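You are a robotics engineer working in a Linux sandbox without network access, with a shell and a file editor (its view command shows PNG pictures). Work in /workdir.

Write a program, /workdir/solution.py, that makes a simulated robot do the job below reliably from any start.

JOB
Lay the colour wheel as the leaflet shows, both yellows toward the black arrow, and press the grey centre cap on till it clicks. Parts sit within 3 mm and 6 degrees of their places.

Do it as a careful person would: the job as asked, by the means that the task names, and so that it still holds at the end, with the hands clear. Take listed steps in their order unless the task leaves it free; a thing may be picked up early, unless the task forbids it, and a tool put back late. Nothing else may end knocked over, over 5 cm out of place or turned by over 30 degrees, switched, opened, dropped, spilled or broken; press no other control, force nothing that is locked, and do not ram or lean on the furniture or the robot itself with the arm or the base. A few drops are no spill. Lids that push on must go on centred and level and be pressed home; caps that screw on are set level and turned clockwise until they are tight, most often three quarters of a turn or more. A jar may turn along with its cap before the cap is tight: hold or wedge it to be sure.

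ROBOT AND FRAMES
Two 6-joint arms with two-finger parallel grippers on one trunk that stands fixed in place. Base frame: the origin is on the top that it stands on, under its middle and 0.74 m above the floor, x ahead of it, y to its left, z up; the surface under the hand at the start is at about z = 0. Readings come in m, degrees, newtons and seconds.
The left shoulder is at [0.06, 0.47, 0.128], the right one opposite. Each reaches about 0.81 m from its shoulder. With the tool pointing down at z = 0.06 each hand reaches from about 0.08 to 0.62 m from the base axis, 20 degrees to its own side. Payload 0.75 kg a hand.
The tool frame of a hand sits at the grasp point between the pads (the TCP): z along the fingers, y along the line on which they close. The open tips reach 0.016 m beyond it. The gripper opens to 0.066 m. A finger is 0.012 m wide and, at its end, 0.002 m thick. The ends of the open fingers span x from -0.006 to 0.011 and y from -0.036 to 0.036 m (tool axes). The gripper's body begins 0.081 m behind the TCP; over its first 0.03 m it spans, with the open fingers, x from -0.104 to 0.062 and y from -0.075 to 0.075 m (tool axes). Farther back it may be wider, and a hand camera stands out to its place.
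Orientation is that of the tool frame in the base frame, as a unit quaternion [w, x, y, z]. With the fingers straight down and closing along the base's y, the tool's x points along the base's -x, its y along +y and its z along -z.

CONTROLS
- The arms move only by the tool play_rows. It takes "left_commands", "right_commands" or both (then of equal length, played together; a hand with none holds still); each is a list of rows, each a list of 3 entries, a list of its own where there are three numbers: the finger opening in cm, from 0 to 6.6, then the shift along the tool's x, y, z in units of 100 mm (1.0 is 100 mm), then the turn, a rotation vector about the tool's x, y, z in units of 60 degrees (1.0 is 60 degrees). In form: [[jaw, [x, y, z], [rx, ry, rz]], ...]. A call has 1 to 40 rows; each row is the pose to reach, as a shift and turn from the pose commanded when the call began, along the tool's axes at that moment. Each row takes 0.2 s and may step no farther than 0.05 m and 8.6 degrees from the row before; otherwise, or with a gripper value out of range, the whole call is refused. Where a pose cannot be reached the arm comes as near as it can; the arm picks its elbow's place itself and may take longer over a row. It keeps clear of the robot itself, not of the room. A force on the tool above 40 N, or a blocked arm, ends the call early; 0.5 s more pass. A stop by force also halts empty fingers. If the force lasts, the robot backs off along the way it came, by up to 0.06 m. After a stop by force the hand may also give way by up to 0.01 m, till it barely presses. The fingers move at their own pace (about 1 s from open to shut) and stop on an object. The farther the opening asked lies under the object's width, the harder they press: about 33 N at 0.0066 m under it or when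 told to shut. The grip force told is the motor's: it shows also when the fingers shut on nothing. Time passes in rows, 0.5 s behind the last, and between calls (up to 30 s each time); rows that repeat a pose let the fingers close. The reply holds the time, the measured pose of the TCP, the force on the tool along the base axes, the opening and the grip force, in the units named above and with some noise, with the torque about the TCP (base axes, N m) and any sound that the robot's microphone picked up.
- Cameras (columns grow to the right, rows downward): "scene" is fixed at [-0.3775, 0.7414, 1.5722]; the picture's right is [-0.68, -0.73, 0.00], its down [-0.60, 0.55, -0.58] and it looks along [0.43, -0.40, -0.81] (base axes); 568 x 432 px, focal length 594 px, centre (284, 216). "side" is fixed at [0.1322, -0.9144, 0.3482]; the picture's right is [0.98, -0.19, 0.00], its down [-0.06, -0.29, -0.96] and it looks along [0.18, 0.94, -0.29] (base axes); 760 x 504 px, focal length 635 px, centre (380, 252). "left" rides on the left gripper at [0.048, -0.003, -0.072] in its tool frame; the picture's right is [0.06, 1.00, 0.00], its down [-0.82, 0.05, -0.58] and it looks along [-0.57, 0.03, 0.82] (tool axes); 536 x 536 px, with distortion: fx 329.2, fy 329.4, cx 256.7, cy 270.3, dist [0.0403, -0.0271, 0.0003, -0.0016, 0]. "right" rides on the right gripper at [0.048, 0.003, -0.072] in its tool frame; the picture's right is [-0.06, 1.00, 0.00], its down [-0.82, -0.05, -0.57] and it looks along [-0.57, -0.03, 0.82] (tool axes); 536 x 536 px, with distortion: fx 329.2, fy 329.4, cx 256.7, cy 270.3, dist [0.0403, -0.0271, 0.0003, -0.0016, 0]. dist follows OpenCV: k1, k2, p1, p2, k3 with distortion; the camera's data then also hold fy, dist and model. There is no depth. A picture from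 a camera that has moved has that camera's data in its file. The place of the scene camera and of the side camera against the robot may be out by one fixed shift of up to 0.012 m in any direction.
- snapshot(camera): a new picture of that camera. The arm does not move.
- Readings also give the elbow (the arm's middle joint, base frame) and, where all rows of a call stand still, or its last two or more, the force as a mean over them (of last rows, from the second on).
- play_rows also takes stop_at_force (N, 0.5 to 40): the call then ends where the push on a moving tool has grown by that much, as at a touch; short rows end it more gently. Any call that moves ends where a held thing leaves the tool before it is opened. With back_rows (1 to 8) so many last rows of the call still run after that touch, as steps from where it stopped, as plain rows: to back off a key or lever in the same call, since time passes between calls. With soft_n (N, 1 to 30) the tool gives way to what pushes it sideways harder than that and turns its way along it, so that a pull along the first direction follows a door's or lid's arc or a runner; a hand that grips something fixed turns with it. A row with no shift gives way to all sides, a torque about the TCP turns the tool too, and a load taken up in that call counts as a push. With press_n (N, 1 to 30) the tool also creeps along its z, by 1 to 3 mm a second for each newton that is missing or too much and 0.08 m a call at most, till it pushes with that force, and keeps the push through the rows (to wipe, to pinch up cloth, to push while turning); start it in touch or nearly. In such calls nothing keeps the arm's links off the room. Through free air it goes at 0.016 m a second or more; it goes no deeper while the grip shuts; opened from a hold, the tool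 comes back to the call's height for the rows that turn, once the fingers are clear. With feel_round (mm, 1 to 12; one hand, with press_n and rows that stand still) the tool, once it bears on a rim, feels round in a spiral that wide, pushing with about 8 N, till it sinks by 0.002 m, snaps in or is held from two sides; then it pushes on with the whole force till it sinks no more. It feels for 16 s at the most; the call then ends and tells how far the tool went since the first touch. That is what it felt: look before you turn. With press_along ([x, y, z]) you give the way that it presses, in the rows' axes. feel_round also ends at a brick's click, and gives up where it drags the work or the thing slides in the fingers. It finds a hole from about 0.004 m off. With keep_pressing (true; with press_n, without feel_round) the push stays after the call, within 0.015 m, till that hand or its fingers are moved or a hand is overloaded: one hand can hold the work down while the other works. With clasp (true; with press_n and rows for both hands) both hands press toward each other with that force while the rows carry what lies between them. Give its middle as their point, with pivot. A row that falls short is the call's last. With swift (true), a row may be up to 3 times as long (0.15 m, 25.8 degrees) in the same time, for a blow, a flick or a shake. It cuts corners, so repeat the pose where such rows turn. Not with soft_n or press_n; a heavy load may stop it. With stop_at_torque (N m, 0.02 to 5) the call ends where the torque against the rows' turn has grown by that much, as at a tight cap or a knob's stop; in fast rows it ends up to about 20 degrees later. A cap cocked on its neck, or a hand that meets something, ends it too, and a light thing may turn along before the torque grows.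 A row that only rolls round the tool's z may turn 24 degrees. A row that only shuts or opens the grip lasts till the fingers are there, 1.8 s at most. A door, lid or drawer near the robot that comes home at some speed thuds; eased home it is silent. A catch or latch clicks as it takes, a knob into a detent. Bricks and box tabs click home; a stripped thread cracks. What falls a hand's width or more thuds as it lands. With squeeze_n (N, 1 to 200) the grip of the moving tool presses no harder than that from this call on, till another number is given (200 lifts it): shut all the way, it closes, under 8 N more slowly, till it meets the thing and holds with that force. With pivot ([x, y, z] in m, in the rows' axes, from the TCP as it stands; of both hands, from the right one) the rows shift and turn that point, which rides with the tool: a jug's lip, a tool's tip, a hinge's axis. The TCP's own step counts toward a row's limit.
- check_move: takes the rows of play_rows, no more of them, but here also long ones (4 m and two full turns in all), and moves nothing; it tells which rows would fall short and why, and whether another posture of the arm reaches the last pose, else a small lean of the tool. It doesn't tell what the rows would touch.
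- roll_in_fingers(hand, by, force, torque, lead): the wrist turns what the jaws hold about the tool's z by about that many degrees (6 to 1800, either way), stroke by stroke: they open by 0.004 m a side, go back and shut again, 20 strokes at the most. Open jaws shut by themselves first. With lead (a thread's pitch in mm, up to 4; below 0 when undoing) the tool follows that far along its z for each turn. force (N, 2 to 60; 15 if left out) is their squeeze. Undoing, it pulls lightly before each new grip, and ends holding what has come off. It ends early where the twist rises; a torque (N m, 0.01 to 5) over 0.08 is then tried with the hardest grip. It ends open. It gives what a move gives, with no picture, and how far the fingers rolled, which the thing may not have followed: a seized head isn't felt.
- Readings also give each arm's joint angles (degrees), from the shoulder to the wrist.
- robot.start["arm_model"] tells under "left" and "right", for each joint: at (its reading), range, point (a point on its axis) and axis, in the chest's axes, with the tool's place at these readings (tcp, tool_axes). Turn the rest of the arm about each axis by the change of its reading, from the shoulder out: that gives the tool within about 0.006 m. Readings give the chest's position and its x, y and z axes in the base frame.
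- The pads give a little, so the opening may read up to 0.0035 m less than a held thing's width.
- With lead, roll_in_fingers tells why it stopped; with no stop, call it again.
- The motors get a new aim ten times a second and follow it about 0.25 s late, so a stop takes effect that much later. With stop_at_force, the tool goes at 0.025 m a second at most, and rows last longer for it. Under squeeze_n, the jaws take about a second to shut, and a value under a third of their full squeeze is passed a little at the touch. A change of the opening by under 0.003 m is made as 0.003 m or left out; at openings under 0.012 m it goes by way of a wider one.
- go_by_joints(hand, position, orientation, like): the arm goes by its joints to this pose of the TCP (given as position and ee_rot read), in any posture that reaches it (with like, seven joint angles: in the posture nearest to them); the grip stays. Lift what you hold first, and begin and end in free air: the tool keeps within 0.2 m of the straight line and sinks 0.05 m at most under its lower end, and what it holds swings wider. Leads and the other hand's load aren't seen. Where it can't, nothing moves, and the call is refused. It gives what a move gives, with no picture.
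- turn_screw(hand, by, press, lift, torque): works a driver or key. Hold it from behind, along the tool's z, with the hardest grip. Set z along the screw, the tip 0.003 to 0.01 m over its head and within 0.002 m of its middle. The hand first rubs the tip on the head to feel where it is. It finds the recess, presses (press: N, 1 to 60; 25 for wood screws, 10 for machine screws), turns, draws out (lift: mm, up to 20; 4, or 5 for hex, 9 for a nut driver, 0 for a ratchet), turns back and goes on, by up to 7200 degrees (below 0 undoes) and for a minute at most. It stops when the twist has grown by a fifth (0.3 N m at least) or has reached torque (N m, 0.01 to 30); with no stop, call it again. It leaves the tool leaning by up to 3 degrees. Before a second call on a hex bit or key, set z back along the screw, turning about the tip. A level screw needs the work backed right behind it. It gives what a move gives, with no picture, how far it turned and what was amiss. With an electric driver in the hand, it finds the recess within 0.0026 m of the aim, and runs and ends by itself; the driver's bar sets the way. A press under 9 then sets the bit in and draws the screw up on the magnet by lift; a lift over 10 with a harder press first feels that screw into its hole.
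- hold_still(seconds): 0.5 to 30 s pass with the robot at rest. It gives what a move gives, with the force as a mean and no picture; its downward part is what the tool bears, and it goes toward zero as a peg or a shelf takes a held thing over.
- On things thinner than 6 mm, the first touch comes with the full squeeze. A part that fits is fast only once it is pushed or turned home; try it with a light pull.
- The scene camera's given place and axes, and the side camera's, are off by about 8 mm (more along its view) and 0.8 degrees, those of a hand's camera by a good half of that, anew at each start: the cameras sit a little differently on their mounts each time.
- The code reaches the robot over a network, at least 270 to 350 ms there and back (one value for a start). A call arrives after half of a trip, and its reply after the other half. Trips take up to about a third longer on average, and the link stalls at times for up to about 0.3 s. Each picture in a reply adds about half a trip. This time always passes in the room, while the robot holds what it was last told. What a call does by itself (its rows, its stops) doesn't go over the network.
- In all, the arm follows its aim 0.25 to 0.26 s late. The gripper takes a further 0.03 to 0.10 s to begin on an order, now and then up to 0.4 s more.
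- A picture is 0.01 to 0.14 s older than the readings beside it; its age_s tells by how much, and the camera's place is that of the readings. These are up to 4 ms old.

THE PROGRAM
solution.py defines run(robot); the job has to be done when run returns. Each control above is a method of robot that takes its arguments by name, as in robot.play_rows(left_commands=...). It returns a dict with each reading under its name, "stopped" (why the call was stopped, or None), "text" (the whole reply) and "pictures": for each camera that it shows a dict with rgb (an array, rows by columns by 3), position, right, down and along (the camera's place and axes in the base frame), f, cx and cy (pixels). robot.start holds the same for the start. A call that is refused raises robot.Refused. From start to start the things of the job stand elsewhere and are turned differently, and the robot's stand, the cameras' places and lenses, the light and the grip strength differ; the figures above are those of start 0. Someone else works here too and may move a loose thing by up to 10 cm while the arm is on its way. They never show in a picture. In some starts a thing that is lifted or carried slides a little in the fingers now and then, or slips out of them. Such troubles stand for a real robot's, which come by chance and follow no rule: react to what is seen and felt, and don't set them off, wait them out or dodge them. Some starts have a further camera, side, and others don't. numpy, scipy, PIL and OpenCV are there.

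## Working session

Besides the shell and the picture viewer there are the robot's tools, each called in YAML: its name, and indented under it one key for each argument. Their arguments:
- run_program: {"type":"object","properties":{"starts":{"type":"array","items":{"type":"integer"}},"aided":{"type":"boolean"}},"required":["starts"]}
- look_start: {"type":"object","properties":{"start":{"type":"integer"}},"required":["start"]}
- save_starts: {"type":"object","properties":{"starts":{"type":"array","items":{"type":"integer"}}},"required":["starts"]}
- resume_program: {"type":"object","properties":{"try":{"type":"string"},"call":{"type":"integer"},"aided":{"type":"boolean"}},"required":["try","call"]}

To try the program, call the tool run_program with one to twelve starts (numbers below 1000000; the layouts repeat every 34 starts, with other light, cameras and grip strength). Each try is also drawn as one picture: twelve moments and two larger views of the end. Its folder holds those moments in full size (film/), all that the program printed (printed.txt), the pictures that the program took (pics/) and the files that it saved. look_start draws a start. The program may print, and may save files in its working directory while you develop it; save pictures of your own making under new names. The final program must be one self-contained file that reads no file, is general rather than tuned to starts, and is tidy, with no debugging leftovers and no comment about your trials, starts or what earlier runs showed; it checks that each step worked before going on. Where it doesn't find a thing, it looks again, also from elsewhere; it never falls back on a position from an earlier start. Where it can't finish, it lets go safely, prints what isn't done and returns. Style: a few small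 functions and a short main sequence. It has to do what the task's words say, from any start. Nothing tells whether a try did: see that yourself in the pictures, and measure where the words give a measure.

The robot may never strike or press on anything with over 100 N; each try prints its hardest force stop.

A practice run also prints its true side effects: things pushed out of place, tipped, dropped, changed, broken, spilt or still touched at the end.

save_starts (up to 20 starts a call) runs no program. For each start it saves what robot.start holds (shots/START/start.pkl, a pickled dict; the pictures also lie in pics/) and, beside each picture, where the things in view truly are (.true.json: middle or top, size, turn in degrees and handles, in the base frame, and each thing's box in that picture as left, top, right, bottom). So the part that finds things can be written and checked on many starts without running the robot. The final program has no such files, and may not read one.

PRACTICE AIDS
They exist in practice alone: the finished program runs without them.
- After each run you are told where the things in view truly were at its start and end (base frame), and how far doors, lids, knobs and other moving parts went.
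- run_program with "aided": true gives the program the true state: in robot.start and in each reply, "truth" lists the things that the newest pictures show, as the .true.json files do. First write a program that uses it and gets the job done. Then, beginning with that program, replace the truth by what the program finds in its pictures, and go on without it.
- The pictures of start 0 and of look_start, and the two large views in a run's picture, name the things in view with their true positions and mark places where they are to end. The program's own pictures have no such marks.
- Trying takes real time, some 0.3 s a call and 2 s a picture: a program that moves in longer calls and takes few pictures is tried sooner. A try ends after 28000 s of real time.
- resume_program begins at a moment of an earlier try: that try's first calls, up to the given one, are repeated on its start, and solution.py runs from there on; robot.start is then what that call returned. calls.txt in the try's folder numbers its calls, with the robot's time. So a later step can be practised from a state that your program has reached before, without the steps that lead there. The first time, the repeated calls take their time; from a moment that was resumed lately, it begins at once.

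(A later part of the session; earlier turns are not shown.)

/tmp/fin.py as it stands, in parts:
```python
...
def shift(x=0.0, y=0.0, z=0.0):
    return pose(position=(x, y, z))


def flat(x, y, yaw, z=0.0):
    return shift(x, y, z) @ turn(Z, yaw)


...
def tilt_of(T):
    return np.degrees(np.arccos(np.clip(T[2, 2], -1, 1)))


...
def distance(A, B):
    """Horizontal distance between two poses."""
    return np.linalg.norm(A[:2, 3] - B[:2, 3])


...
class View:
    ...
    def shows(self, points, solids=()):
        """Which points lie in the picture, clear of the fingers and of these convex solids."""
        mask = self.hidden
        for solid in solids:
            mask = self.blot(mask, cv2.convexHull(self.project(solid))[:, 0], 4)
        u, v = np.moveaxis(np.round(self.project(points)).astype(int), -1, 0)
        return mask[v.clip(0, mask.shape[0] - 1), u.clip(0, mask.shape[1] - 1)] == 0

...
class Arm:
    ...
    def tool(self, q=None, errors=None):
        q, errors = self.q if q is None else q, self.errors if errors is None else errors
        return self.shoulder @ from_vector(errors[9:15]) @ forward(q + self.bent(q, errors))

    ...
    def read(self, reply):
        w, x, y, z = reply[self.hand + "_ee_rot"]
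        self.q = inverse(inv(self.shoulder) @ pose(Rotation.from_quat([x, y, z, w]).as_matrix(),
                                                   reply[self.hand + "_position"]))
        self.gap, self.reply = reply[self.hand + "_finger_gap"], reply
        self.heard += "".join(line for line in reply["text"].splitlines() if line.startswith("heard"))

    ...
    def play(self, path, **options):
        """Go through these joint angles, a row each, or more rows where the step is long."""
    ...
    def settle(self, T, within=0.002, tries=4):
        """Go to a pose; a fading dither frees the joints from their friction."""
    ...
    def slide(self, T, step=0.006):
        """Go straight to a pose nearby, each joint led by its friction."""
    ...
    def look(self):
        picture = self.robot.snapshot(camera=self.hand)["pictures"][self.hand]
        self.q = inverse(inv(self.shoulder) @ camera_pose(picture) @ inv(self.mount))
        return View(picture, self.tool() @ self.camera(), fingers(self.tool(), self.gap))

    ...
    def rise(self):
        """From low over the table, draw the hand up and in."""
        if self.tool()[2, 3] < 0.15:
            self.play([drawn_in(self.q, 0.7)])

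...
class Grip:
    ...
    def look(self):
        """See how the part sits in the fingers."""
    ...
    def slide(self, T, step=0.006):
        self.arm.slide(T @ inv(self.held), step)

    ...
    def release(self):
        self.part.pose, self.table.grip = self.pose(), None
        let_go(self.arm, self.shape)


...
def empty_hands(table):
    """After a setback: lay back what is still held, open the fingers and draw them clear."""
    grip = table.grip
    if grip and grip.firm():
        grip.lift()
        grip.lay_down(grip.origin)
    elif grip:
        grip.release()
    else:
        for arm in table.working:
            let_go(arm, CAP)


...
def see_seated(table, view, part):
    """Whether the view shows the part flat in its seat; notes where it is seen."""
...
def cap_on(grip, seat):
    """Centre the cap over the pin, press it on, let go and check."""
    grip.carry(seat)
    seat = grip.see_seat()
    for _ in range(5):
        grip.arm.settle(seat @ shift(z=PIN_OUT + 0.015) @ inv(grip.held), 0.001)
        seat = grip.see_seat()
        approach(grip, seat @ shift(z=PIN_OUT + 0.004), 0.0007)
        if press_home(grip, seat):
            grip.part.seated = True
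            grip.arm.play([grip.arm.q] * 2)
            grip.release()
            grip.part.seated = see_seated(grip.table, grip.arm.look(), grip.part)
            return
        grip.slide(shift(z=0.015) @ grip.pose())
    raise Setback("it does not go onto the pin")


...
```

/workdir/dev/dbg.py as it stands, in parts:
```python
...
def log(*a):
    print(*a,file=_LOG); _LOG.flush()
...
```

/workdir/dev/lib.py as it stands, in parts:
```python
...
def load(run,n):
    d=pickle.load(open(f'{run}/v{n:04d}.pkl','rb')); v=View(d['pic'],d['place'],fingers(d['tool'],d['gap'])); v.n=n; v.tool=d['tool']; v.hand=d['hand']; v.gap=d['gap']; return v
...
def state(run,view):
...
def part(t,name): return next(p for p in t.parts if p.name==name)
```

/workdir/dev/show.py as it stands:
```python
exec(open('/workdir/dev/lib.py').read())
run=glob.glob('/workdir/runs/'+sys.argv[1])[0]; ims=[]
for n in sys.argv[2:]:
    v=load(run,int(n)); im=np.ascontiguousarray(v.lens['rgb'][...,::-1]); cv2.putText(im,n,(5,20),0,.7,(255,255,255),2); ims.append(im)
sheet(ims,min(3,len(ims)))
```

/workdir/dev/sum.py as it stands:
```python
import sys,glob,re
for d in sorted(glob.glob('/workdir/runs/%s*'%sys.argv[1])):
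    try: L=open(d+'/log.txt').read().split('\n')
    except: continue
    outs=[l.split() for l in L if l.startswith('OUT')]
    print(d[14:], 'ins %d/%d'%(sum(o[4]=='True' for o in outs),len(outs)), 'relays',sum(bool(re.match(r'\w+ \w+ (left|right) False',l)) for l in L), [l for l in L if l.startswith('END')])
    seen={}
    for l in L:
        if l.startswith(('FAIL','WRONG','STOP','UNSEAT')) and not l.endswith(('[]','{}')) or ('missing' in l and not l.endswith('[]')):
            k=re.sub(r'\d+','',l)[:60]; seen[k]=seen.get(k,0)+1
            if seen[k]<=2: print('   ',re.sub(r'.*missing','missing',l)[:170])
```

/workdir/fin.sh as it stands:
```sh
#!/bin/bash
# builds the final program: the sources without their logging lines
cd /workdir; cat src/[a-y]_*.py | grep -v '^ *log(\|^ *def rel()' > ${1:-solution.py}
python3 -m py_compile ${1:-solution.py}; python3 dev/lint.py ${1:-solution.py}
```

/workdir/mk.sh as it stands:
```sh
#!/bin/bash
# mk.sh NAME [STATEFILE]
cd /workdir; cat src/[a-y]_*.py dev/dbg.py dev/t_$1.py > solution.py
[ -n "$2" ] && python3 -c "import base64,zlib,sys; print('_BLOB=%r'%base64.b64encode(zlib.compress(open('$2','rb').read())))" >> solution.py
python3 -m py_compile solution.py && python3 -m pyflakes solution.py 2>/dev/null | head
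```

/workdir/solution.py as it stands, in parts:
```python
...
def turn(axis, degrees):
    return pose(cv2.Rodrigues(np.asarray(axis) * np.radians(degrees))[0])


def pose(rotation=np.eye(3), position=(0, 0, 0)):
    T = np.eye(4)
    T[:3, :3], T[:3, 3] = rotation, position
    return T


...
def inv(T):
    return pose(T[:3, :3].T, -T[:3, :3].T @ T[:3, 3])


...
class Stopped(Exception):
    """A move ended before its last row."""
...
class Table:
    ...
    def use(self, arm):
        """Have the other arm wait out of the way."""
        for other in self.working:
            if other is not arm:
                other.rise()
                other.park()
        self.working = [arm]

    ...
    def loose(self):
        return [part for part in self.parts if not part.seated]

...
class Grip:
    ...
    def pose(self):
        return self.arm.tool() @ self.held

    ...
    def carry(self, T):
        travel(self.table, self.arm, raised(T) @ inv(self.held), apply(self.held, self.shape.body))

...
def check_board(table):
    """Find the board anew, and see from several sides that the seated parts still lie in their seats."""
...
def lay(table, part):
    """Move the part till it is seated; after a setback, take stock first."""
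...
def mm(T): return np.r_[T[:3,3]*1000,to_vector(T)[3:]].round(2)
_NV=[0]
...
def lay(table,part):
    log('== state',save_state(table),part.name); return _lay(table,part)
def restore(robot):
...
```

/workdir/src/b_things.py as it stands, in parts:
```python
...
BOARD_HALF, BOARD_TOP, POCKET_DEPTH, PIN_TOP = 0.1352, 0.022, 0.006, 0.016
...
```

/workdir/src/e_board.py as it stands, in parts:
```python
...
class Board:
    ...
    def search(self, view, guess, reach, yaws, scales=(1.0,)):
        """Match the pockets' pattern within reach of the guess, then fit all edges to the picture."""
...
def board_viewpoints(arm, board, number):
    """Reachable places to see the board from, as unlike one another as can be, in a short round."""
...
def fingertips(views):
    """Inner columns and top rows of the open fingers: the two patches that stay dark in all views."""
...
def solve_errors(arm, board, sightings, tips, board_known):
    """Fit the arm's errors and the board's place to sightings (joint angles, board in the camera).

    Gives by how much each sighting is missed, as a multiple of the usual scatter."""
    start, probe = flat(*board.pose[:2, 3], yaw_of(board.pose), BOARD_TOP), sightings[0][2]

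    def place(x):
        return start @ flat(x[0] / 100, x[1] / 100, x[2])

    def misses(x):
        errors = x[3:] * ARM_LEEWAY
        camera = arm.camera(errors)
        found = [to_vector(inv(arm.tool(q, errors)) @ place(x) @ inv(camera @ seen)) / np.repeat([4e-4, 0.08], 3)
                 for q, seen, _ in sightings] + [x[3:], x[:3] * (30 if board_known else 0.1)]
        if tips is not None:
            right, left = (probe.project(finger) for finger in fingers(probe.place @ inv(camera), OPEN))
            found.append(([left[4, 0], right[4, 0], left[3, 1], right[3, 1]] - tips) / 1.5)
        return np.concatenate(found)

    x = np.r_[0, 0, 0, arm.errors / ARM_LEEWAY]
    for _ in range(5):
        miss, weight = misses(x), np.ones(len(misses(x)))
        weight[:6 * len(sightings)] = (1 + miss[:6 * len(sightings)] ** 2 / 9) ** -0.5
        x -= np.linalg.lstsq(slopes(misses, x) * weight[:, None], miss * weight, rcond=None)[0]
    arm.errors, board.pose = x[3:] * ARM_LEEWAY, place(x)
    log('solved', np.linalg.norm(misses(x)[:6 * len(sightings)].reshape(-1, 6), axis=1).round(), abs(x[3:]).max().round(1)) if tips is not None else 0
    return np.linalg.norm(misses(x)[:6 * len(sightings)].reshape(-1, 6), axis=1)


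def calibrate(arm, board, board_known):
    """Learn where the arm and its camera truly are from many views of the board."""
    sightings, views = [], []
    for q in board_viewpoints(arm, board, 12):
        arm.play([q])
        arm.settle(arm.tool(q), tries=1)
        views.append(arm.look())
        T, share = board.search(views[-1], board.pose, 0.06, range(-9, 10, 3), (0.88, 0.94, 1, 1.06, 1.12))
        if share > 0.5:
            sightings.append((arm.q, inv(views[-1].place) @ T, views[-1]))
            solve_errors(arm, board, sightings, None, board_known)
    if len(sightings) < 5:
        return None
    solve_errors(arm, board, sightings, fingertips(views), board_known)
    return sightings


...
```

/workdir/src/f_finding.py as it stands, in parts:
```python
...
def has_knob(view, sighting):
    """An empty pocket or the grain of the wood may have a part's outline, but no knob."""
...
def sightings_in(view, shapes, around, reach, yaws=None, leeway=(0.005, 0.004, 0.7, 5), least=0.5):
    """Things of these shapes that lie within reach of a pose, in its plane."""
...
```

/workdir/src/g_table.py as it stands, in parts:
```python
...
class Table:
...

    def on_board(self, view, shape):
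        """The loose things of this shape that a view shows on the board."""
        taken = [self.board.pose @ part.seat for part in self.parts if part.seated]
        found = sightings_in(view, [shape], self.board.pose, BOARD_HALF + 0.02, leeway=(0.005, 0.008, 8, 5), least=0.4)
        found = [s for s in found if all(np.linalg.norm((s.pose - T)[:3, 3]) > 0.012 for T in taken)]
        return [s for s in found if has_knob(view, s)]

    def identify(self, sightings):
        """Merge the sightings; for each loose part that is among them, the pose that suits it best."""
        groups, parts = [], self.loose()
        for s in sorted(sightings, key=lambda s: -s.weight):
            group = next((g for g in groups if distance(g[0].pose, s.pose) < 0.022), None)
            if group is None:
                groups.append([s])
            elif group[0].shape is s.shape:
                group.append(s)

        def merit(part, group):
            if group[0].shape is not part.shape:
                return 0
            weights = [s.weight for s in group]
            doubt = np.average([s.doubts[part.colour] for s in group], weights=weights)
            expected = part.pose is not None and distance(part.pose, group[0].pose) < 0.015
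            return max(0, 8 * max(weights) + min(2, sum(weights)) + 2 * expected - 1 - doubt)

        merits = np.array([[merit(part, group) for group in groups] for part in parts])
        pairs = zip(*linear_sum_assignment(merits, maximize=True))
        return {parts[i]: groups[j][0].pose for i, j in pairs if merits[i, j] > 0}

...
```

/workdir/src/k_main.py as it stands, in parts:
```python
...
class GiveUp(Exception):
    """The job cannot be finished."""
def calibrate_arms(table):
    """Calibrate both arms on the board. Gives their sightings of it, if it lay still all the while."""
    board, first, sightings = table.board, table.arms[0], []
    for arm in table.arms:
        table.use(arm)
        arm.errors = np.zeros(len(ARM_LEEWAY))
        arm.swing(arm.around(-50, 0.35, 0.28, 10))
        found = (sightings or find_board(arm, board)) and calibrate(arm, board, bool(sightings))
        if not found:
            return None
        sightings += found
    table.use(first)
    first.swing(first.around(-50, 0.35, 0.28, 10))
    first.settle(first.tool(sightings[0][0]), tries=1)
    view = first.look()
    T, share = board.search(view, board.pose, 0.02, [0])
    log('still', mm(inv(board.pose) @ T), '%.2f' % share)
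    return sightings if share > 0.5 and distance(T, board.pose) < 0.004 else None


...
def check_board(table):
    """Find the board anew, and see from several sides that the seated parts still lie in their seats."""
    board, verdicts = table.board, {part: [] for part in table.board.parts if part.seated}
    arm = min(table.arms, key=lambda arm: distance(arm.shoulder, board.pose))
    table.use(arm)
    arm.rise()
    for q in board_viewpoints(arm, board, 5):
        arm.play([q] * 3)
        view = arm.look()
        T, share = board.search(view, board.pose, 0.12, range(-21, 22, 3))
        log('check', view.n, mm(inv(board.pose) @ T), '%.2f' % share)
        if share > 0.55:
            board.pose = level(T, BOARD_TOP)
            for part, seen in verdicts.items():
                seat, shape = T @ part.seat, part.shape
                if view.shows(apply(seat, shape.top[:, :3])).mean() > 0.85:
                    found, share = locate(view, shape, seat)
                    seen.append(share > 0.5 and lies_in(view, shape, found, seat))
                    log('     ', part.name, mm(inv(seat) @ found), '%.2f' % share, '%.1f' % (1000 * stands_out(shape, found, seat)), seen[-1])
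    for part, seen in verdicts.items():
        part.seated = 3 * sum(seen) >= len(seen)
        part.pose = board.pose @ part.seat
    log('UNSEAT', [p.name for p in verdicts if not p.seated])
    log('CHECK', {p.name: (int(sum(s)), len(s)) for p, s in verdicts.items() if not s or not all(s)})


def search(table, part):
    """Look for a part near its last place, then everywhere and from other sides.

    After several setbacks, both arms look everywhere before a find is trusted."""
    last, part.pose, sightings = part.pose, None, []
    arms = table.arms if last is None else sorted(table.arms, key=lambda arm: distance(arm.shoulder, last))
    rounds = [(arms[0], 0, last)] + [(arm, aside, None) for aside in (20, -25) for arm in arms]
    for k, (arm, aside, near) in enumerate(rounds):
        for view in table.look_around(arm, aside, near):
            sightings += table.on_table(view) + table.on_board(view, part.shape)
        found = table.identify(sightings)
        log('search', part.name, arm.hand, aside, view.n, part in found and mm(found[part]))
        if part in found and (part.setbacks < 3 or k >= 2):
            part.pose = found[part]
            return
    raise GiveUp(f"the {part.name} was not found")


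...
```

```bash
cd /workdir; grep "RESULT.* 5.0$" runs/03[5-8]*/log.txt; python3 - <<'E'
def sub(f,a,b):
    s=open('src/'+f).read(); assert s.count(a)==1,(f,a,s.count(a)); open('src/'+f,'w').write(s.replace(a,b))
sub('e_board.py','''def calibrate(arm, board, board_known):
    """Learn where the arm and its camera truly are from many views of the board."""
    sightings, views = [], []
    for q in board_viewpoints(arm, board, 12):
        arm.play([q])
        arm.settle(arm.tool(q), tries=1)
        views.append(arm.look())
''','''def view_from(arm, q):
    arm.play([q])
    arm.settle(arm.tool(q), tries=1)
    return arm.look()


def calibrate(arm, board, board_known):
    """Learn where the arm and its camera truly are from many views of the board, if these agree."""
    sightings, views = [], []
    for q in board_viewpoints(arm, board, 12):
        views.append(view_from(arm, q))
''')
sub('e_board.py','''    if len(sightings) < 5:
        return None
    solve_errors(arm, board, sightings, fingertips(views), board_known)
    return sightings
''','''    if len(sightings) < 6:
        return None
    misses = solve_errors(arm, board, sightings, fingertips(views), board_known)
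    log('solved', misses.round())
    return sightings if np.sum(misses > 8) <= 1 else None
''')
s=open('src/e_board.py').read(); open('src/e_board.py','w').write(''.join(l for l in s.splitlines(True) if 'if tips is not None else 0' not in l))
sub('k_main.py','''    first.settle(first.tool(sightings[0][0]), tries=1)
    view = first.look()
    T, share = board.search(view, board.pose, 0.02, [0])
''','''    T, share = board.search(view_from(first, sightings[0][0]), board.pose, 0.02, [0])
''')
sub('j_seating.py','''            grip.release()
            grip.part.seated = see_seated(grip.table, grip.arm.look(), grip.part)
            return
        grip.slide(shift(z=0.015)''','''            grip.release()
            return
        grip.slide(shift(z=0.015)''')
sub('j_seating.py','"""Centre the cap over the pin, press it on, let go and check."""','"""Centre the cap over the pin, press it on till it clicks and let go."""')
E
./fin.sh /tmp/fin.py | grep -v "unused local"; ./mk.sh full
```

```text
runs/036_start63/log.txt:RESULT 78 orange triangle [-0.91  0.1   4.49 -0.77 -0.37  0.1 ] 0.92 5.0
unused globals ['run']
unused attrs set()
```

run_program:
  starts: [73,71,74,77,78,79]

```text
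start 73: the program ran to its end; ended at 1684 s after 778 calls; force stops 0; side effects: none; picture: runs/040_start73/film.png
truly, at the start (base frame, m): colour wheel board middle [0.386, 0.072, 0.019], turned 89.0 degrees; yellow kite middle [0.603, 0.421, 0.014], turned -29.0 degrees; red kite middle [0.416, 0.347, 0.014], turned 142.0 degrees; blue kite middle [0.166, 0.244, 0.014], turned 12.0 degrees; orange triangle middle [0.535, -0.175, 0.014], turned -172.0 degrees; violet triangle middle [0.148, -0.123, 0.014], turned 20.0 degrees; green triangle middle [0.469, -0.32, 0.014], turned 77.0 degrees; yellow segment middle [0.289, -0.305, 0.014], turned 117.0 degrees; amber segment middle [0.305, 0.28, 0.014], turned -46.0 degrees; orange segment middle [0.376, -0.236, 0.014], turned -130.0 degrees; scarlet segment middle [0.238, 0.466, 0.014], turned -178.0 degrees; red segment middle [0.195, 0.084, 0.014], turned -38.0 degrees; magenta segment middle [0.266, -0.112, 0.014], turned 169.0 degrees; violet segment middle [0.377, 0.481, 0.014], turned 162.0 degrees; indigo segment middle [0.194, -0.193, 0.014], turned -2.0 degrees; blue segment middle [0.225, 0.335, 0.014], turned 173.0 degrees
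truly, at the end (base frame, m): colour wheel board middle [0.385, 0.072, 0.019], turned 89.0 degrees; yellow kite middle [0.349, 0.072, 0.03], turned 89.0 degrees; red kite middle [0.405, 0.103, 0.03], turned -31.0 degrees; blue kite middle [0.404, 0.038, 0.03], turned -151.0 degrees; orange triangle middle [0.358, 0.122, 0.03], turned 29.0 degrees; violet triangle middle [0.443, 0.07, 0.03], turned -91.0 degrees; green triangle middle [0.355, 0.023, 0.03], turned 149.0 degrees; yellow segment middle [0.289, 0.074, 0.03], turned 90.0 degrees; amber segment middle [0.303, 0.121, 0.03], turned 59.0 degrees; orange segment middle [0.338, 0.156, 0.03], turned 29.0 degrees; scarlet segment middle [0.387, 0.168, 0.03], turned -2.0 degrees; red segment middle [0.435, 0.155, 0.03], turned -30.0 degrees; magenta segment middle [0.47, 0.118, 0.03], turned -61.0 degrees; violet segment middle [0.482, 0.07, 0.03], turned -90.0 degrees; indigo segment middle [0.469, 0.022, 0.03], turned -121.0 degrees; blue segment middle [0.432, -0.012, 0.03], turned -151.0 degrees
The orange triangle needs another try: it is not where it was

start 71: the program ran to its end; ended at 1789 s after 814 calls; force stops 0; side effects: none; picture: runs/040_start71/film.png
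truly, at the start (base frame, m): colour wheel board middle [0.414, 0.093, 0.019], turned -88.0 degrees; yellow kite middle [0.322, 0.406, 0.014], turned -102.0 degrees; red kite middle [0.421, 0.38, 0.014], turned 2.0 degrees; blue kite middle [0.178, 0.319, 0.014], turned 8.0 degrees; orange triangle middle [0.398, -0.422, 0.014], turned 170.0 degrees; violet triangle middle [0.592, -0.29, 0.014], turned 118.0 degrees; green triangle middle [0.416, -0.306, 0.014], turned -62.0 degrees; yellow segment middle [0.123, 0.097, 0.014], turned 168.0 degrees; amber segment middle [0.515, 0.433, 0.014], turned -62.0 degrees; orange segment middle [0.065, -0.146, 0.014], turned -155.0 degrees; scarlet segment middle [0.213, 0.543, 0.014], turned -162.0 degrees; red segment middle [0.19, 0.218, 0.014], turned 125.0 degrees; magenta segment middle [0.31, -0.194, 0.014], turned 90.0 degrees; violet segment middle [0.47, 0.29, 0.014], turned 158.0 degrees; indigo segment middle [0.194, -0.275, 0.014], turned -157.0 degrees; blue segment middle [0.312, 0.516, 0.014], turned -113.0 degrees
truly, at the end (base frame, m): colour wheel board middle [0.415, 0.093, 0.019], turned -88.0 degrees; yellow kite middle [0.452, 0.094, 0.03], turned -88.0 degrees; red kite middle [0.398, 0.059, 0.03], turned 152.0 degrees; blue kite middle [0.395, 0.124, 0.03], turned 32.0 degrees; orange triangle middle [0.446, 0.044, 0.03], turned -148.0 degrees; violet triangle middle [0.358, 0.091, 0.03], turned 92.0 degrees; green triangle middle [0.443, 0.144, 0.03], turned -28.0 degrees; yellow segment middle [0.512, 0.095, 0.03], turned -89.0 degrees; amber segment middle [0.501, 0.047, 0.03], turned -118.0 degrees; orange segment middle [0.466, 0.01, 0.03], turned -148.0 degrees; scarlet segment middle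 [0.419, -0.004, 0.03], turned -178.0 degrees; red segment middle [0.37, 0.007, 0.03], turned 152.0 degrees; magenta segment middle [0.334, 0.042, 0.03], turned 122.0 degrees; violet segment middle [0.319, 0.089, 0.03], turned 91.0 degrees; indigo segment middle [0.331, 0.138, 0.03], turned 62.0 degrees; blue segment middle [0.365, 0.174, 0.03], turned 31.0 degrees
The yellow segment needs another try: it is not where it was

start 74: the program ran to its end; ended at 1536 s after 700 calls; force stops 0; side effects: none; picture: runs/040_start74/film.png
truly, at the start (base frame, m): colour wheel board middle [0.34, 0.05, 0.019], turned -90.0 degrees; yellow kite middle [0.424, 0.282, 0.014], turned -93.0 degrees; red kite middle [0.324, 0.496, 0.014], turned 47.0 degrees; blue kite middle [0.518, 0.415, 0.014], turned -157.0 degrees; orange triangle middle [0.45, -0.178, 0.014], turned 95.0 degrees; violet triangle middle [0.252, -0.171, 0.014], turned 17.0 degrees; green triangle middle [0.514, -0.129, 0.014], turned 87.0 degrees; yellow segment middle [0.126, 0.084, 0.014], turned 107.0 degrees; amber segment middle [0.174, 0.348, 0.014], turned -35.0 degrees; orange segment middle [0.17, -0.253, 0.014], turned 170.0 degrees; scarlet segment middle [0.207, 0.253, 0.014], turned 8.0 degrees; red segment middle [0.508, 0.227, 0.014], turned -175.0 degrees; magenta segment middle [0.047, -0.096, 0.014], turned 34.0 degrees; violet segment middle [0.298, 0.243, 0.014], turned -126.0 degrees; indigo segment middle [0.417, -0.294, 0.014], turned -17.0 degrees; blue segment middle [0.514, 0.329, 0.014], turned 18.0 degrees
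truly, at the end (base frame, m): colour wheel board middle [0.339, 0.049, 0.019], turned -90.0 degrees; yellow kite middle [0.377, 0.049, 0.03], turned -90.0 degrees; red kite middle [0.321, 0.017, 0.03], turned 150.0 degrees; blue kite middle [0.32, 0.081, 0.03], turned 30.0 degrees; orange triangle middle [0.369, 0.0, 0.03], turned -150.0 degrees; violet triangle middle [0.282, 0.049, 0.03], turned 90.0 degrees; green triangle middle [0.368, 0.099, 0.03], turned -30.0 degrees; yellow segment middle [0.436, 0.049, 0.03], turned -91.0 degrees; amber segment middle [0.423, 0.001, 0.03], turned -120.0 degrees; orange segment middle [0.387, -0.035, 0.03], turned -150.0 degrees; scarlet segment middle [0.34, -0.048, 0.03], turned -180.0 degrees; red segment middle [0.291, -0.035, 0.03], turned 151.0 degrees; magenta segment middle [0.256, 0.001, 0.03], turned 119.0 degrees; violet segment middle [0.243, 0.049, 0.03], turned 90.0 degrees; indigo segment middle [0.256, 0.097, 0.03], turned 59.0 degrees; blue segment middle [0.291, 0.132, 0.03], turned 30.0 degrees

start 77: the program ran to its end; ended at 1806 s after 776 calls; force stops 0; side effects: none; picture: runs/040_start77/film.png
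truly, at the start (base frame, m): colour wheel board middle [0.405, 0.003, 0.019], turned -88.0 degrees; yellow kite middle [0.544, 0.203, 0.014], turned 92.0 degrees; red kite middle [0.524, 0.389, 0.014], turned -10.0 degrees; blue kite middle [0.424, 0.216, 0.014], turned 1.0 degrees; orange triangle middle [0.552, -0.214, 0.014], turned 70.0 degrees; violet triangle middle [0.076, -0.102, 0.014], turned 36.0 degrees; green triangle middle [0.476, -0.492, 0.014], turned -124.0 degrees; yellow segment middle [0.248, -0.189, 0.014], turned -122.0 degrees; amber segment middle [0.174, 0.114, 0.014], turned 21.0 degrees; orange segment middle [0.299, -0.418, 0.014], turned -78.0 degrees; scarlet segment middle [0.269, 0.284, 0.014], turned 9.0 degrees; red segment middle [0.368, 0.387, 0.014], turned -175.0 degrees; magenta segment middle [0.176, -0.343, 0.014], turned 16.0 degrees; violet segment middle [0.437, 0.5, 0.014], turned -101.0 degrees; indigo segment middle [0.478, -0.319, 0.014], turned -86.0 degrees; blue segment middle [0.296, 0.21, 0.014], turned 19.0 degrees
truly, at the end (base frame, m): colour wheel board middle [0.404, 0.004, 0.019], turned -88.0 degrees; yellow kite middle [0.441, 0.005, 0.03], turned -88.0 degrees; red kite middle [0.386, -0.03, 0.03], turned 152.0 degrees; blue kite middle [0.384, 0.035, 0.03], turned 32.0 degrees; orange triangle middle [0.435, -0.045, 0.03], turned -148.0 degrees; violet triangle middle [0.346, 0.002, 0.03], turned 92.0 degrees; green triangle middle [0.431, 0.055, 0.03], turned -28.0 degrees; yellow segment middle [0.501, 0.007, 0.03], turned -88.0 degrees; amber segment middle [0.489, -0.041, 0.03], turned -118.0 degrees; orange segment middle [0.456, -0.078, 0.03], turned -148.0 degrees; scarlet segment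 middle [0.407, -0.092, 0.03], turned -178.0 degrees; red segment middle [0.358, -0.081, 0.03], turned 152.0 degrees; magenta segment middle [0.322, -0.047, 0.03], turned 122.0 degrees; violet segment middle [0.307, 0.001, 0.03], turned 93.0 degrees; indigo segment middle [0.318, 0.049, 0.03], turned 62.0 degrees; blue segment middle [0.352, 0.086, 0.03], turned 31.0 degrees

start 78: the program ran to its end; ended at 1935 s after 844 calls; force stops 0; side effects: none; picture: runs/040_start78/film.png
truly, at the start (base frame, m): colour wheel board middle [0.39, 0.0, 0.019], turned -90.0 degrees; yellow kite middle [0.419, 0.267, 0.014], turned -109.0 degrees; red kite middle [0.29, 0.317, 0.014], turned -98.0 degrees; blue kite middle [0.094, 0.305, 0.014], turned 76.0 degrees; orange triangle middle [0.387, -0.19, 0.014], turned 12.0 degrees; violet triangle middle [0.346, -0.467, 0.014], turned 1.0 degrees; green triangle middle [0.506, -0.299, 0.014], turned -67.0 degrees; yellow segment middle [0.194, -0.138, 0.014], turned 30.0 degrees; amber segment middle [0.55, 0.305, 0.014], turned -157.0 degrees; orange segment middle [0.371, -0.374, 0.014], turned 23.0 degrees; scarlet segment middle [0.15, 0.08, 0.014], turned 39.0 degrees; red segment middle [0.442, 0.389, 0.014], turned -100.0 degrees; magenta segment middle [0.281, -0.293, 0.014], turned 85.0 degrees; violet segment middle [0.182, 0.26, 0.014], turned -38.0 degrees; indigo segment middle [0.506, -0.444, 0.014], turned 106.0 degrees; blue segment middle [0.557, 0.218, 0.014], turned -98.0 degrees
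truly, at the end (base frame, m): colour wheel board middle [0.391, 0.002, 0.019], turned -90.0 degrees; yellow kite middle [0.429, 0.002, 0.03], turned -90.0 degrees; red kite middle [0.372, -0.031, 0.03], turned 150.0 degrees; blue kite middle [0.372, 0.034, 0.03], turned 30.0 degrees; orange triangle middle [0.421, -0.048, 0.03], turned -150.0 degrees; violet triangle middle [0.334, 0.002, 0.03], turned 90.0 degrees; green triangle middle [0.42, 0.052, 0.03], turned -30.0 degrees; yellow segment middle [0.488, 0.002, 0.03], turned -90.0 degrees; amber segment middle [0.476, -0.046, 0.03], turned -120.0 degrees; orange segment middle [0.44, -0.081, 0.03], turned -151.0 degrees; scarlet segment middle [0.391, -0.094, 0.03], turned 179.0 degrees; red segment middle [0.343, -0.081, 0.03], turned 150.0 degrees; magenta segment middle [0.308, -0.046, 0.03], turned 120.0 degrees; violet segment middle [0.294, 0.002, 0.03], turned 90.0 degrees; indigo segment middle [0.307, 0.051, 0.03], turned 60.0 degrees; blue segment middle [0.342, 0.086, 0.03], turned 30.0 degrees

start 79: the program ran to its end; ended at 1725 s after 787 calls; force stops 0; side effects: none; picture: runs/040_start79/film.png
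truly, at the start (base frame, m): colour wheel board middle [0.38, 0.095, 0.019], turned -90.0 degrees; yellow kite middle [0.232, 0.534, 0.014], turned -93.0 degrees; red kite middle [0.524, 0.362, 0.014], turned 79.0 degrees; blue kite middle [0.258, 0.404, 0.014], turned 16.0 degrees; orange triangle middle [0.585, -0.195, 0.014], turned 168.0 degrees; violet triangle middle [0.393, -0.239, 0.014], turned -82.0 degrees; green triangle middle [0.372, -0.398, 0.014], turned 9.0 degrees; yellow segment middle [0.563, 0.059, 0.014], turned -80.0 degrees; amber segment middle [0.088, 0.286, 0.014], turned 137.0 degrees; orange segment middle [0.316, -0.267, 0.014], turned 40.0 degrees; scarlet segment middle [0.434, 0.374, 0.014], turned -76.0 degrees; red segment middle [0.551, 0.27, 0.014], turned -90.0 degrees; magenta segment middle [0.453, -0.105, 0.014], turned -97.0 degrees; violet segment middle [0.11, 0.052, 0.014], turned -18.0 degrees; indigo segment middle [0.589, -0.287, 0.014], turned -130.0 degrees; blue segment middle [0.321, 0.291, 0.014], turned -136.0 degrees
truly, at the end (base frame, m): colour wheel board middle [0.378, 0.096, 0.019], turned -91.0 degrees; yellow kite middle [0.416, 0.096, 0.03], turned -90.0 degrees; red kite middle [0.36, 0.064, 0.03], turned 149.0 degrees; blue kite middle [0.36, 0.128, 0.03], turned 29.0 degrees; orange triangle middle [0.407, 0.046, 0.03], turned -151.0 degrees; violet triangle middle [0.321, 0.096, 0.03], turned 90.0 degrees; green triangle middle [0.407, 0.145, 0.03], turned -30.0 degrees; yellow segment middle [0.475, 0.096, 0.03], turned -91.0 degrees; amber segment middle [0.461, 0.047, 0.03], turned -120.0 degrees; orange segment middle [0.427, 0.012, 0.03], turned -151.0 degrees; scarlet segment middle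 [0.377, 0.0, 0.03], turned 179.0 degrees; red segment middle [0.33, 0.013, 0.03], turned 149.0 degrees; magenta segment middle [0.295, 0.048, 0.03], turned 119.0 degrees; violet segment middle [0.282, 0.097, 0.03], turned 89.0 degrees; indigo segment middle [0.296, 0.145, 0.03], turned 60.0 degrees; blue segment middle [0.331, 0.18, 0.03], turned 29.0 degrees
The orange triangle needs another try: it is not where it was
```

```bash
cd /workdir; python3 dev/sum.py 040 | cut -c1-200; grep -h "^still" runs/040*/log.txt; for s in 73 71 79; do grep -B2 "^FAIL" runs/040_start$s/log.txt | cut -c1-120;  grep "^search" runs/040_start$s/log.txt; done; grep -c snap runs/040*/log.txt | cut -d: -f2 | tr '\n' ' '
```

```text
040_start71 ins 18/18 relays 6 ['END 1788.6 815 892 139 241']
    FAIL yellow segment Setback('it is not where it was') 102 ['', '']
040_start73 ins 18/20 relays 4 ['END 1683.9 779 869 138 240']
    FAIL orange triangle Setback('it is not where it was') 72 ['', '']
040_start74 ins 18/18 relays 2 ['END 1535.4 701 799 125 241']
040_start77 ins 18/18 relays 7 ['END 1805.6 777 822 116 235']
040_start78 ins 19/22 relays 5 ['END 1934.4 845 911 131 241']
040_start79 ins 18/18 relays 5 ['END 1724.7 788 874 145 241']
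    FAIL orange triangle Setback('it is not where it was') 73 ['', '']
still [ 0.66 -0.51 -0.24  0.01  0.04  0.08] 0.88
still [-0.03  0.02 -0.1   0.01  0.04 -0.02] 1.00
still [ 0.2  -0.19  0.09  0.03  0.05  0.02] 0.85
still [-1.21  0.26 -0.13 -0.07  0.05 -0.06] 0.82
still [ 0.51 -0.1   0.01  0.01 -0.01  0.04] 0.86
still [ 0.2   0.05 -0.07  0.08 -0.06  0.02] 0.85
== state 218 orange triangle
orange triangle right False [  -0. -172.   -0.] [70. 37. 81. 12. 67. 72.]
FAIL orange triangle Setback('it is not where it was') 72 ['', '']
search orange triangle right 0 81 [ 619.12 -175.69    0.3     0.      0.11 -171.63]
== state 359 yellow segment
yellow segment left True [-171.48  -45.95  -11.99] [ -37.   56.   44.   -8.   71. -159.]
FAIL yellow segment Setback('it is not where it was') 102 ['', '']
search yellow segment left 0 111 [154.23  20.13   0.08   0.06   0.03 162.31]
== state 216 orange triangle
orange triangle right True [  -0. -156.   -0.] [  59.   55.   49.  -11.   56. -140.]
FAIL orange triangle Setback('it is not where it was') 73 ['', '']
search orange triangle right 0 82 [ 634.75 -186.47    1.57   -0.41   -0.14  167.37]
1 1 1 1 1 1 
```

```bash
cd /workdir; grep "== state" runs/040_start78/log.txt | tr '\n' ';' | sed 's/== state//g'; cat > dev/t_drop.py <<'E'

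def run(robot):
    t=restore(robot); rng=np.random.default_rng(_SEED); global put_in
    _put=put_in; done=set()
    def put(grip,seat):
        if grip.part in done: return _put(grip,seat)
        done.add(grip.part)
        T=shift(*(t.board.pose[:2,3]-seat[:2,3])*rng.uniform(-.5,1)+rng.uniform(-.02,.02,2))@seat
        grip.carry(T); grip.arm.jaw=.02; grip.arm.play([grip.arm.q]*4); log('DROP',grip.part.name,mm(inv(t.board.pose)@T),_NV[0]); grip.arm.jaw=0; grip.arm.play([grip.arm.q]*6)
        raise Stopped('dropped')
    if _SHIFT: t.board.pose=shift(*_SHIFT)@t.board.pose@turn(Z,8)
    else: put_in=put
    for p in t.loose()[:_N]:
        try: lay(t,p); print(p.name,'laid',p.setbacks)
        except GiveUp as e: print('GIVEUP',e); break
    check_board(t); t.use(None)
E
cat > drop.sh <<'E'
#!/bin/bash
cd /workdir; ./mk.sh drop $1; echo "_SEED,_N,_SHIFT=$2,$3,$4" >> solution.py
E
chmod +x drop.sh
```

```text
 150 yellow kite; 176 red kite; 203 blue kite; 227 orange triangle; 253 violet triangle; 281 green triangle; 360 yellow segment; 403 amber segment; 459 orange segment; 490 scarlet segment; 517 red segment; 559 magenta segment; 581 violet segment; 610 indigo segment; 636 blue segment; 665 teal segment; 705 green segment; 742 lime segment; 801 grey cap;
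```

```bash
cd /workdir; ./drop.sh runs/040_start78/state0581.pkl 0 1 "(0.07,-0.065)"; tail -1 solution.py
```

```text
_SEED,_N,_SHIFT=0,1,(0.07,-0.065)
```

resume_program:
  try: "040_start78"
  call: 581

```text
start 78: the program ran to its end; ended at 1539 s after 98 calls; force stops 0; side effects: none; picture: runs/041_start78/film.png
truly, at the start (base frame, m): colour wheel board middle [0.39, 0.0, 0.019], turned -90.0 degrees; yellow kite middle [0.419, 0.267, 0.014], turned -109.0 degrees; red kite middle [0.29, 0.317, 0.014], turned -98.0 degrees; blue kite middle [0.094, 0.305, 0.014], turned 76.0 degrees; orange triangle middle [0.387, -0.19, 0.014], turned 12.0 degrees; violet triangle middle [0.346, -0.467, 0.014], turned 1.0 degrees; green triangle middle [0.506, -0.299, 0.014], turned -67.0 degrees; yellow segment middle [0.194, -0.138, 0.014], turned 30.0 degrees; amber segment middle [0.55, 0.305, 0.014], turned -157.0 degrees; orange segment middle [0.371, -0.374, 0.014], turned 23.0 degrees; scarlet segment middle [0.15, 0.08, 0.014], turned 39.0 degrees; red segment middle [0.442, 0.389, 0.014], turned -100.0 degrees; magenta segment middle [0.281, -0.293, 0.014], turned 85.0 degrees; violet segment middle [0.182, 0.26, 0.014], turned -38.0 degrees; indigo segment middle [0.506, -0.444, 0.014], turned 106.0 degrees; blue segment middle [0.557, 0.218, 0.014], turned -98.0 degrees
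truly, at the end (base frame, m): colour wheel board middle [0.391, 0.002, 0.019], turned -90.0 degrees; yellow kite middle [0.429, 0.002, 0.03], turned -90.0 degrees; red kite middle [0.372, -0.031, 0.03], turned 150.0 degrees; blue kite middle [0.372, 0.034, 0.03], turned 30.0 degrees; orange triangle middle [0.421, -0.048, 0.03], turned -150.0 degrees; violet triangle middle [0.334, 0.002, 0.03], turned 90.0 degrees; green triangle middle [0.42, 0.052, 0.03], turned -30.0 degrees; yellow segment middle [0.488, 0.002, 0.03], turned -90.0 degrees; amber segment middle [0.476, -0.046, 0.03], turned -120.0 degrees; orange segment middle [0.44, -0.081, 0.03], turned -151.0 degrees; scarlet segment middle [0.392, -0.094, 0.03], turned 179.0 degrees; red segment middle [0.343, -0.081, 0.03], turned 150.0 degrees; magenta segment middle [0.308, -0.046, 0.03], turned 120.0 degrees; violet segment middle [0.295, 0.002, 0.03], turned 90.0 degrees; indigo segment middle [0.506, -0.444, 0.014], turned 106.0 degrees; blue segment middle [0.557, 0.218, 0.014], turned -98.0 degrees
The violet segment needs another try: the board is not where it was
violet segment laid 1
```

```bash
cd /workdir; ./drop.sh runs/040_start78/state0581.pkl 1 6 None
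```

```text
(no output)
```

resume_program:
  try: "040_start78"
  call: 581

```text
start 78: the program ran to its end; ended at 1675 s after 172 calls; force stops 0; side effects: none; picture: runs/042_start78/film.png
truly, at the start (base frame, m): colour wheel board middle [0.39, 0.0, 0.019], turned -90.0 degrees; yellow kite middle [0.419, 0.267, 0.014], turned -109.0 degrees; red kite middle [0.29, 0.317, 0.014], turned -98.0 degrees; blue kite middle [0.094, 0.305, 0.014], turned 76.0 degrees; orange triangle middle [0.387, -0.19, 0.014], turned 12.0 degrees; violet triangle middle [0.346, -0.467, 0.014], turned 1.0 degrees; green triangle middle [0.506, -0.299, 0.014], turned -67.0 degrees; yellow segment middle [0.194, -0.138, 0.014], turned 30.0 degrees; amber segment middle [0.55, 0.305, 0.014], turned -157.0 degrees; orange segment middle [0.371, -0.374, 0.014], turned 23.0 degrees; scarlet segment middle [0.15, 0.08, 0.014], turned 39.0 degrees; red segment middle [0.442, 0.389, 0.014], turned -100.0 degrees; magenta segment middle [0.281, -0.293, 0.014], turned 85.0 degrees; violet segment middle [0.182, 0.26, 0.014], turned -38.0 degrees; indigo segment middle [0.506, -0.444, 0.014], turned 106.0 degrees; blue segment middle [0.557, 0.218, 0.014], turned -98.0 degrees
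truly, at the end (base frame, m): colour wheel board middle [0.391, 0.002, 0.019], turned -90.0 degrees; yellow kite middle [0.429, 0.002, 0.03], turned -90.0 degrees; red kite middle [0.372, -0.031, 0.03], turned 150.0 degrees; blue kite middle [0.372, 0.034, 0.03], turned 30.0 degrees; orange triangle middle [0.421, -0.048, 0.03], turned -150.0 degrees; violet triangle middle [0.334, 0.003, 0.03], turned 90.0 degrees; green triangle middle [0.42, 0.052, 0.03], turned -30.0 degrees; yellow segment middle [0.488, 0.002, 0.03], turned -90.0 degrees; amber segment middle [0.476, -0.046, 0.03], turned -120.0 degrees; orange segment middle [0.44, -0.081, 0.03], turned -151.0 degrees; scarlet segment middle [0.392, -0.094, 0.03], turned 179.0 degrees; red segment middle [0.343, -0.081, 0.03], turned 150.0 degrees; magenta segment middle [0.308, -0.046, 0.03], turned 120.0 degrees; violet segment middle [0.337, -0.022, 0.049], turned 64.0 degrees; indigo segment middle [0.506, -0.444, 0.014], turned 106.0 degrees; blue segment middle [0.557, 0.218, 0.014], turned -98.0 degrees
The violet segment needs another try: dropped
GIVEUP the violet segment was not found
```

```bash
cd /workdir; grep -v "^      \|^check" runs/042_start78/log.txt | cut -c1-120 | tail -14; n=$(grep "^check" runs/042_start78/log.txt | head -1 | awk '{print $2}'); python3 dev/show.py 042_start78 $n $((n+1)) $((n+2))
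```

```text
  seen 147 [ 0.28  0.29 -2.54  0.15 -0.14 -0.2 ] abs [179.94 253.59   0.74]
  gap 0.0115 23.3 [0.05 0.19 0.62 0.1  0.22 0.31]
   held 148 [-0.6  -0.24  0.62 -0.09 -0.74  0.22] 0.90
DROP violet segment [  14.1   -48.88   -6.     -0.     -0.   -180.  ] 149
FAIL violet segment Stopped('dropped') 149 ['', '']
UNSEAT []
CHECK {'orange triangle': (4, 5), 'amber segment': (4, 5)}
search violet segment right 0 158 False
search violet segment right 20 172 False
search violet segment left 20 186 False
search violet segment right -25 200 False
search violet segment left -25 214 False
UNSEAT []
CHECK {'amber segment': (4, 5)}
```

View /workdir/v/a.jpg

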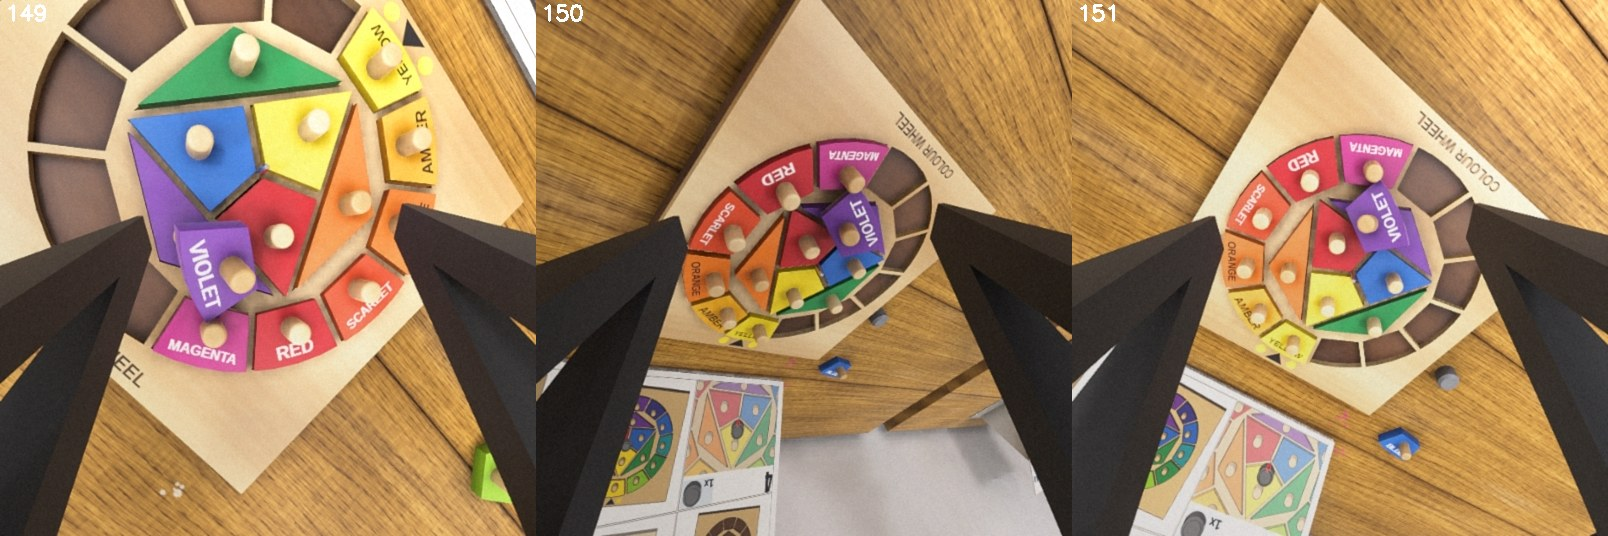

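```bash
cd /workdir; python3 - <<'E'
def sub(f,a,b):
    s=open('src/'+f).read(); assert s.count(a)==1,(f,a,s.count(a)); open('src/'+f,'w').write(s.replace(a,b))
s=open('src/g_table.py').read(); a=s.index('    def on_board('); b=s.index('    def identify')
s=s[:a]+'''    def on_board(self, view, shape, aslant=False):
        """The loose things of this shape that a view shows on the board, flat or else aslant."""
        planes, reach = [self.board.pose], BOARD_HALF + 0.02
        if aslant:
            spots, reach = np.linspace(-0.14, 0.14, 6), 0.033
            planes = [self.board.pose @ shift(x, y, 0.01 - 0.02 * (max(abs(x), abs(y)) > BOARD_HALF))
                      @ turn(Z, heading) @ turn(Y, 22) for x, y, heading in product(spots, spots, range(0, 360, 45))]
        found = [s for plane in planes if view.shows(plane[None, :3, 3])[0] or not aslant
                 for s in sightings_in(view, [shape], plane, reach, leeway=(0.005, 0.008, 8, 5), least=0.4)]
        taken = [self.board.pose @ part.seat for part in self.parts if part.seated]
        found = [s for s in found if all(np.linalg.norm((s.pose - T)[:3, 3]) > 0.012 for T in taken)]
        return [s for s in found if has_knob(view, s)]

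'''+s[b:]
open('/tmp/g_table_new.py','w').write(s)
E
cat > dev/asl.py <<'E'
exec(open('/workdir/dev/lib.py').read()); exec(open('/tmp/g_table_new.py').read())
run='/workdir/runs/042_start78'; t=state(run,149); p=part(t,'violet segment'); p.pose=None; S=[]
for n in (149,150,151,152,153):
    v=load(run,n); t0=time.time(); f=t.on_board(v,p.shape,True); S+=f
    print(n,round(time.time()-t0),len(f),[(mm(s.pose)[:3].round(),round(tilt_of(s.pose)),round(float(s.weight),2),round(float(s.doubts['violet']),1)) for s in sorted(f,key=lambda s:s.doubts['violet']-8*s.weight)[:2]])
print({q.name:mm(T) for q,T in t.identify(S).items()})
E
python3 dev/asl.py | sed 's/array//g'
```

```text
149 18 3 [(([342., -22.,  38.]), 26, 0.62, 0.1), (([477.,  -1.,  31.]), 20, 0.36, 14.3)]
150 24 2 [(([342., -22.,  37.]), 26, 0.56, 0.1), (([341., -25.,  39.]), 24, 0.45, 0.1)]
151 21 3 [(([342., -23.,  38.]), 25, 0.61, 0.1), (([342., -24.,  40.]), 23, 0.58, 0.1)]
152 21 1 [(([342., -22.,  36.]), 25, 0.46, 0.0)]
153 13 1 [(([342., -22.,  37.]), 25, 0.69, 0.1)]
{'violet segment': ([341.83, -21.87,  36.82,  20.  , -17.78,  64.08]), 'lime segment': ([477.31,  -1.24,  31.24,  16.09, -15.39, -87.74])}
```

```bash
cd /workdir; python3 - <<'E'
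def sub(f,a,b):
    s=open('src/'+f).read(); assert s.count(a)==1,(f,a,s.count(a)); open('src/'+f,'w').write(s.replace(a,b))
s=open('src/g_table.py').read(); a=s.index('    def on_board('); b=s.index('    def identify')
s=s[:a]+'''    def on_board(self, view, shape, plane, reach=BOARD_HALF + 0.02):
        """The loose things of this shape that a view shows on the board, in about this plane."""
        taken = [self.board.pose @ part.seat for part in self.parts if part.seated]
        found = sightings_in(view, [shape], plane, reach, leeway=(0.005, 0.008, 8, 5), least=0.4)
        found = [s for s in found if all(np.linalg.norm((s.pose - T)[:3, 3]) > 0.012 for T in taken)]
        return [s for s in found if has_knob(view, s)]

    def aslant(self, view, shape):
        """The loose things of this shape that a view shows leaning on a knob or on the board's edge."""
        spots, found = np.linspace(-0.14, 0.14, 6), []
        for x, y, heading in product(spots, spots, range(0, 360, 45)):
            plane = self.board.pose @ flat(x, y, heading, 0.01 if max(abs(x), abs(y)) < BOARD_HALF else -0.01)
            if view.shows(plane[None, :3, 3])[0]:
                found += self.on_board(view, shape, plane @ turn(Y, 22), 0.033)
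        return [s for s in found if s.weight > 0.4]

'''+s[b:]
s=s.rstrip('\n')+'''

    def look_at_board(self):
        """Views of the board from several sides, by the arm that is nearer to it."""
        arm = min(self.arms, key=lambda arm: distance(arm.shoulder, self.board.pose))
        self.use(arm)
        arm.rise()
        for q in board_viewpoints(arm, self.board, 5):
            arm.play([q] * 3)
            yield arm.look()


'''
open('src/g_table.py','w').write(s)
sub('k_main.py','''    arm = min(table.arms, key=lambda arm: distance(arm.shoulder, board.pose))
    table.use(arm)
    arm.rise()
    for q in board_viewpoints(arm, board, 5):
        arm.play([q] * 3)
        view = arm.look()
''','''    for view in table.look_at_board():
''')
sub('k_main.py','table.on_board(view, part.shape)','table.on_board(view, part.shape, table.board.pose)')
sub('k_main.py','''    raise GiveUp(f"the {part.name} was not found")
''','''    sightings += [s for view in table.look_at_board() for s in table.aslant(view, part.shape)]
    part.pose = table.identify(sightings).get(part)
    log('search aslant', part.pose is not None and mm(part.pose))
    if part.pose is None:
        raise GiveUp(f"the {part.name} was not found")
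''')
sub('k_main.py','"""Look for a part near its last place, then everywhere and from other sides.','"""Look for a part near its last place, then everywhere and from other sides, then aslant.')
E
./fin.sh /tmp/fin.py | grep -v "unused local"; ./drop.sh runs/040_start78/state0581.pkl 1 6 None
```

```text
unused globals ['run']
unused attrs set()
```

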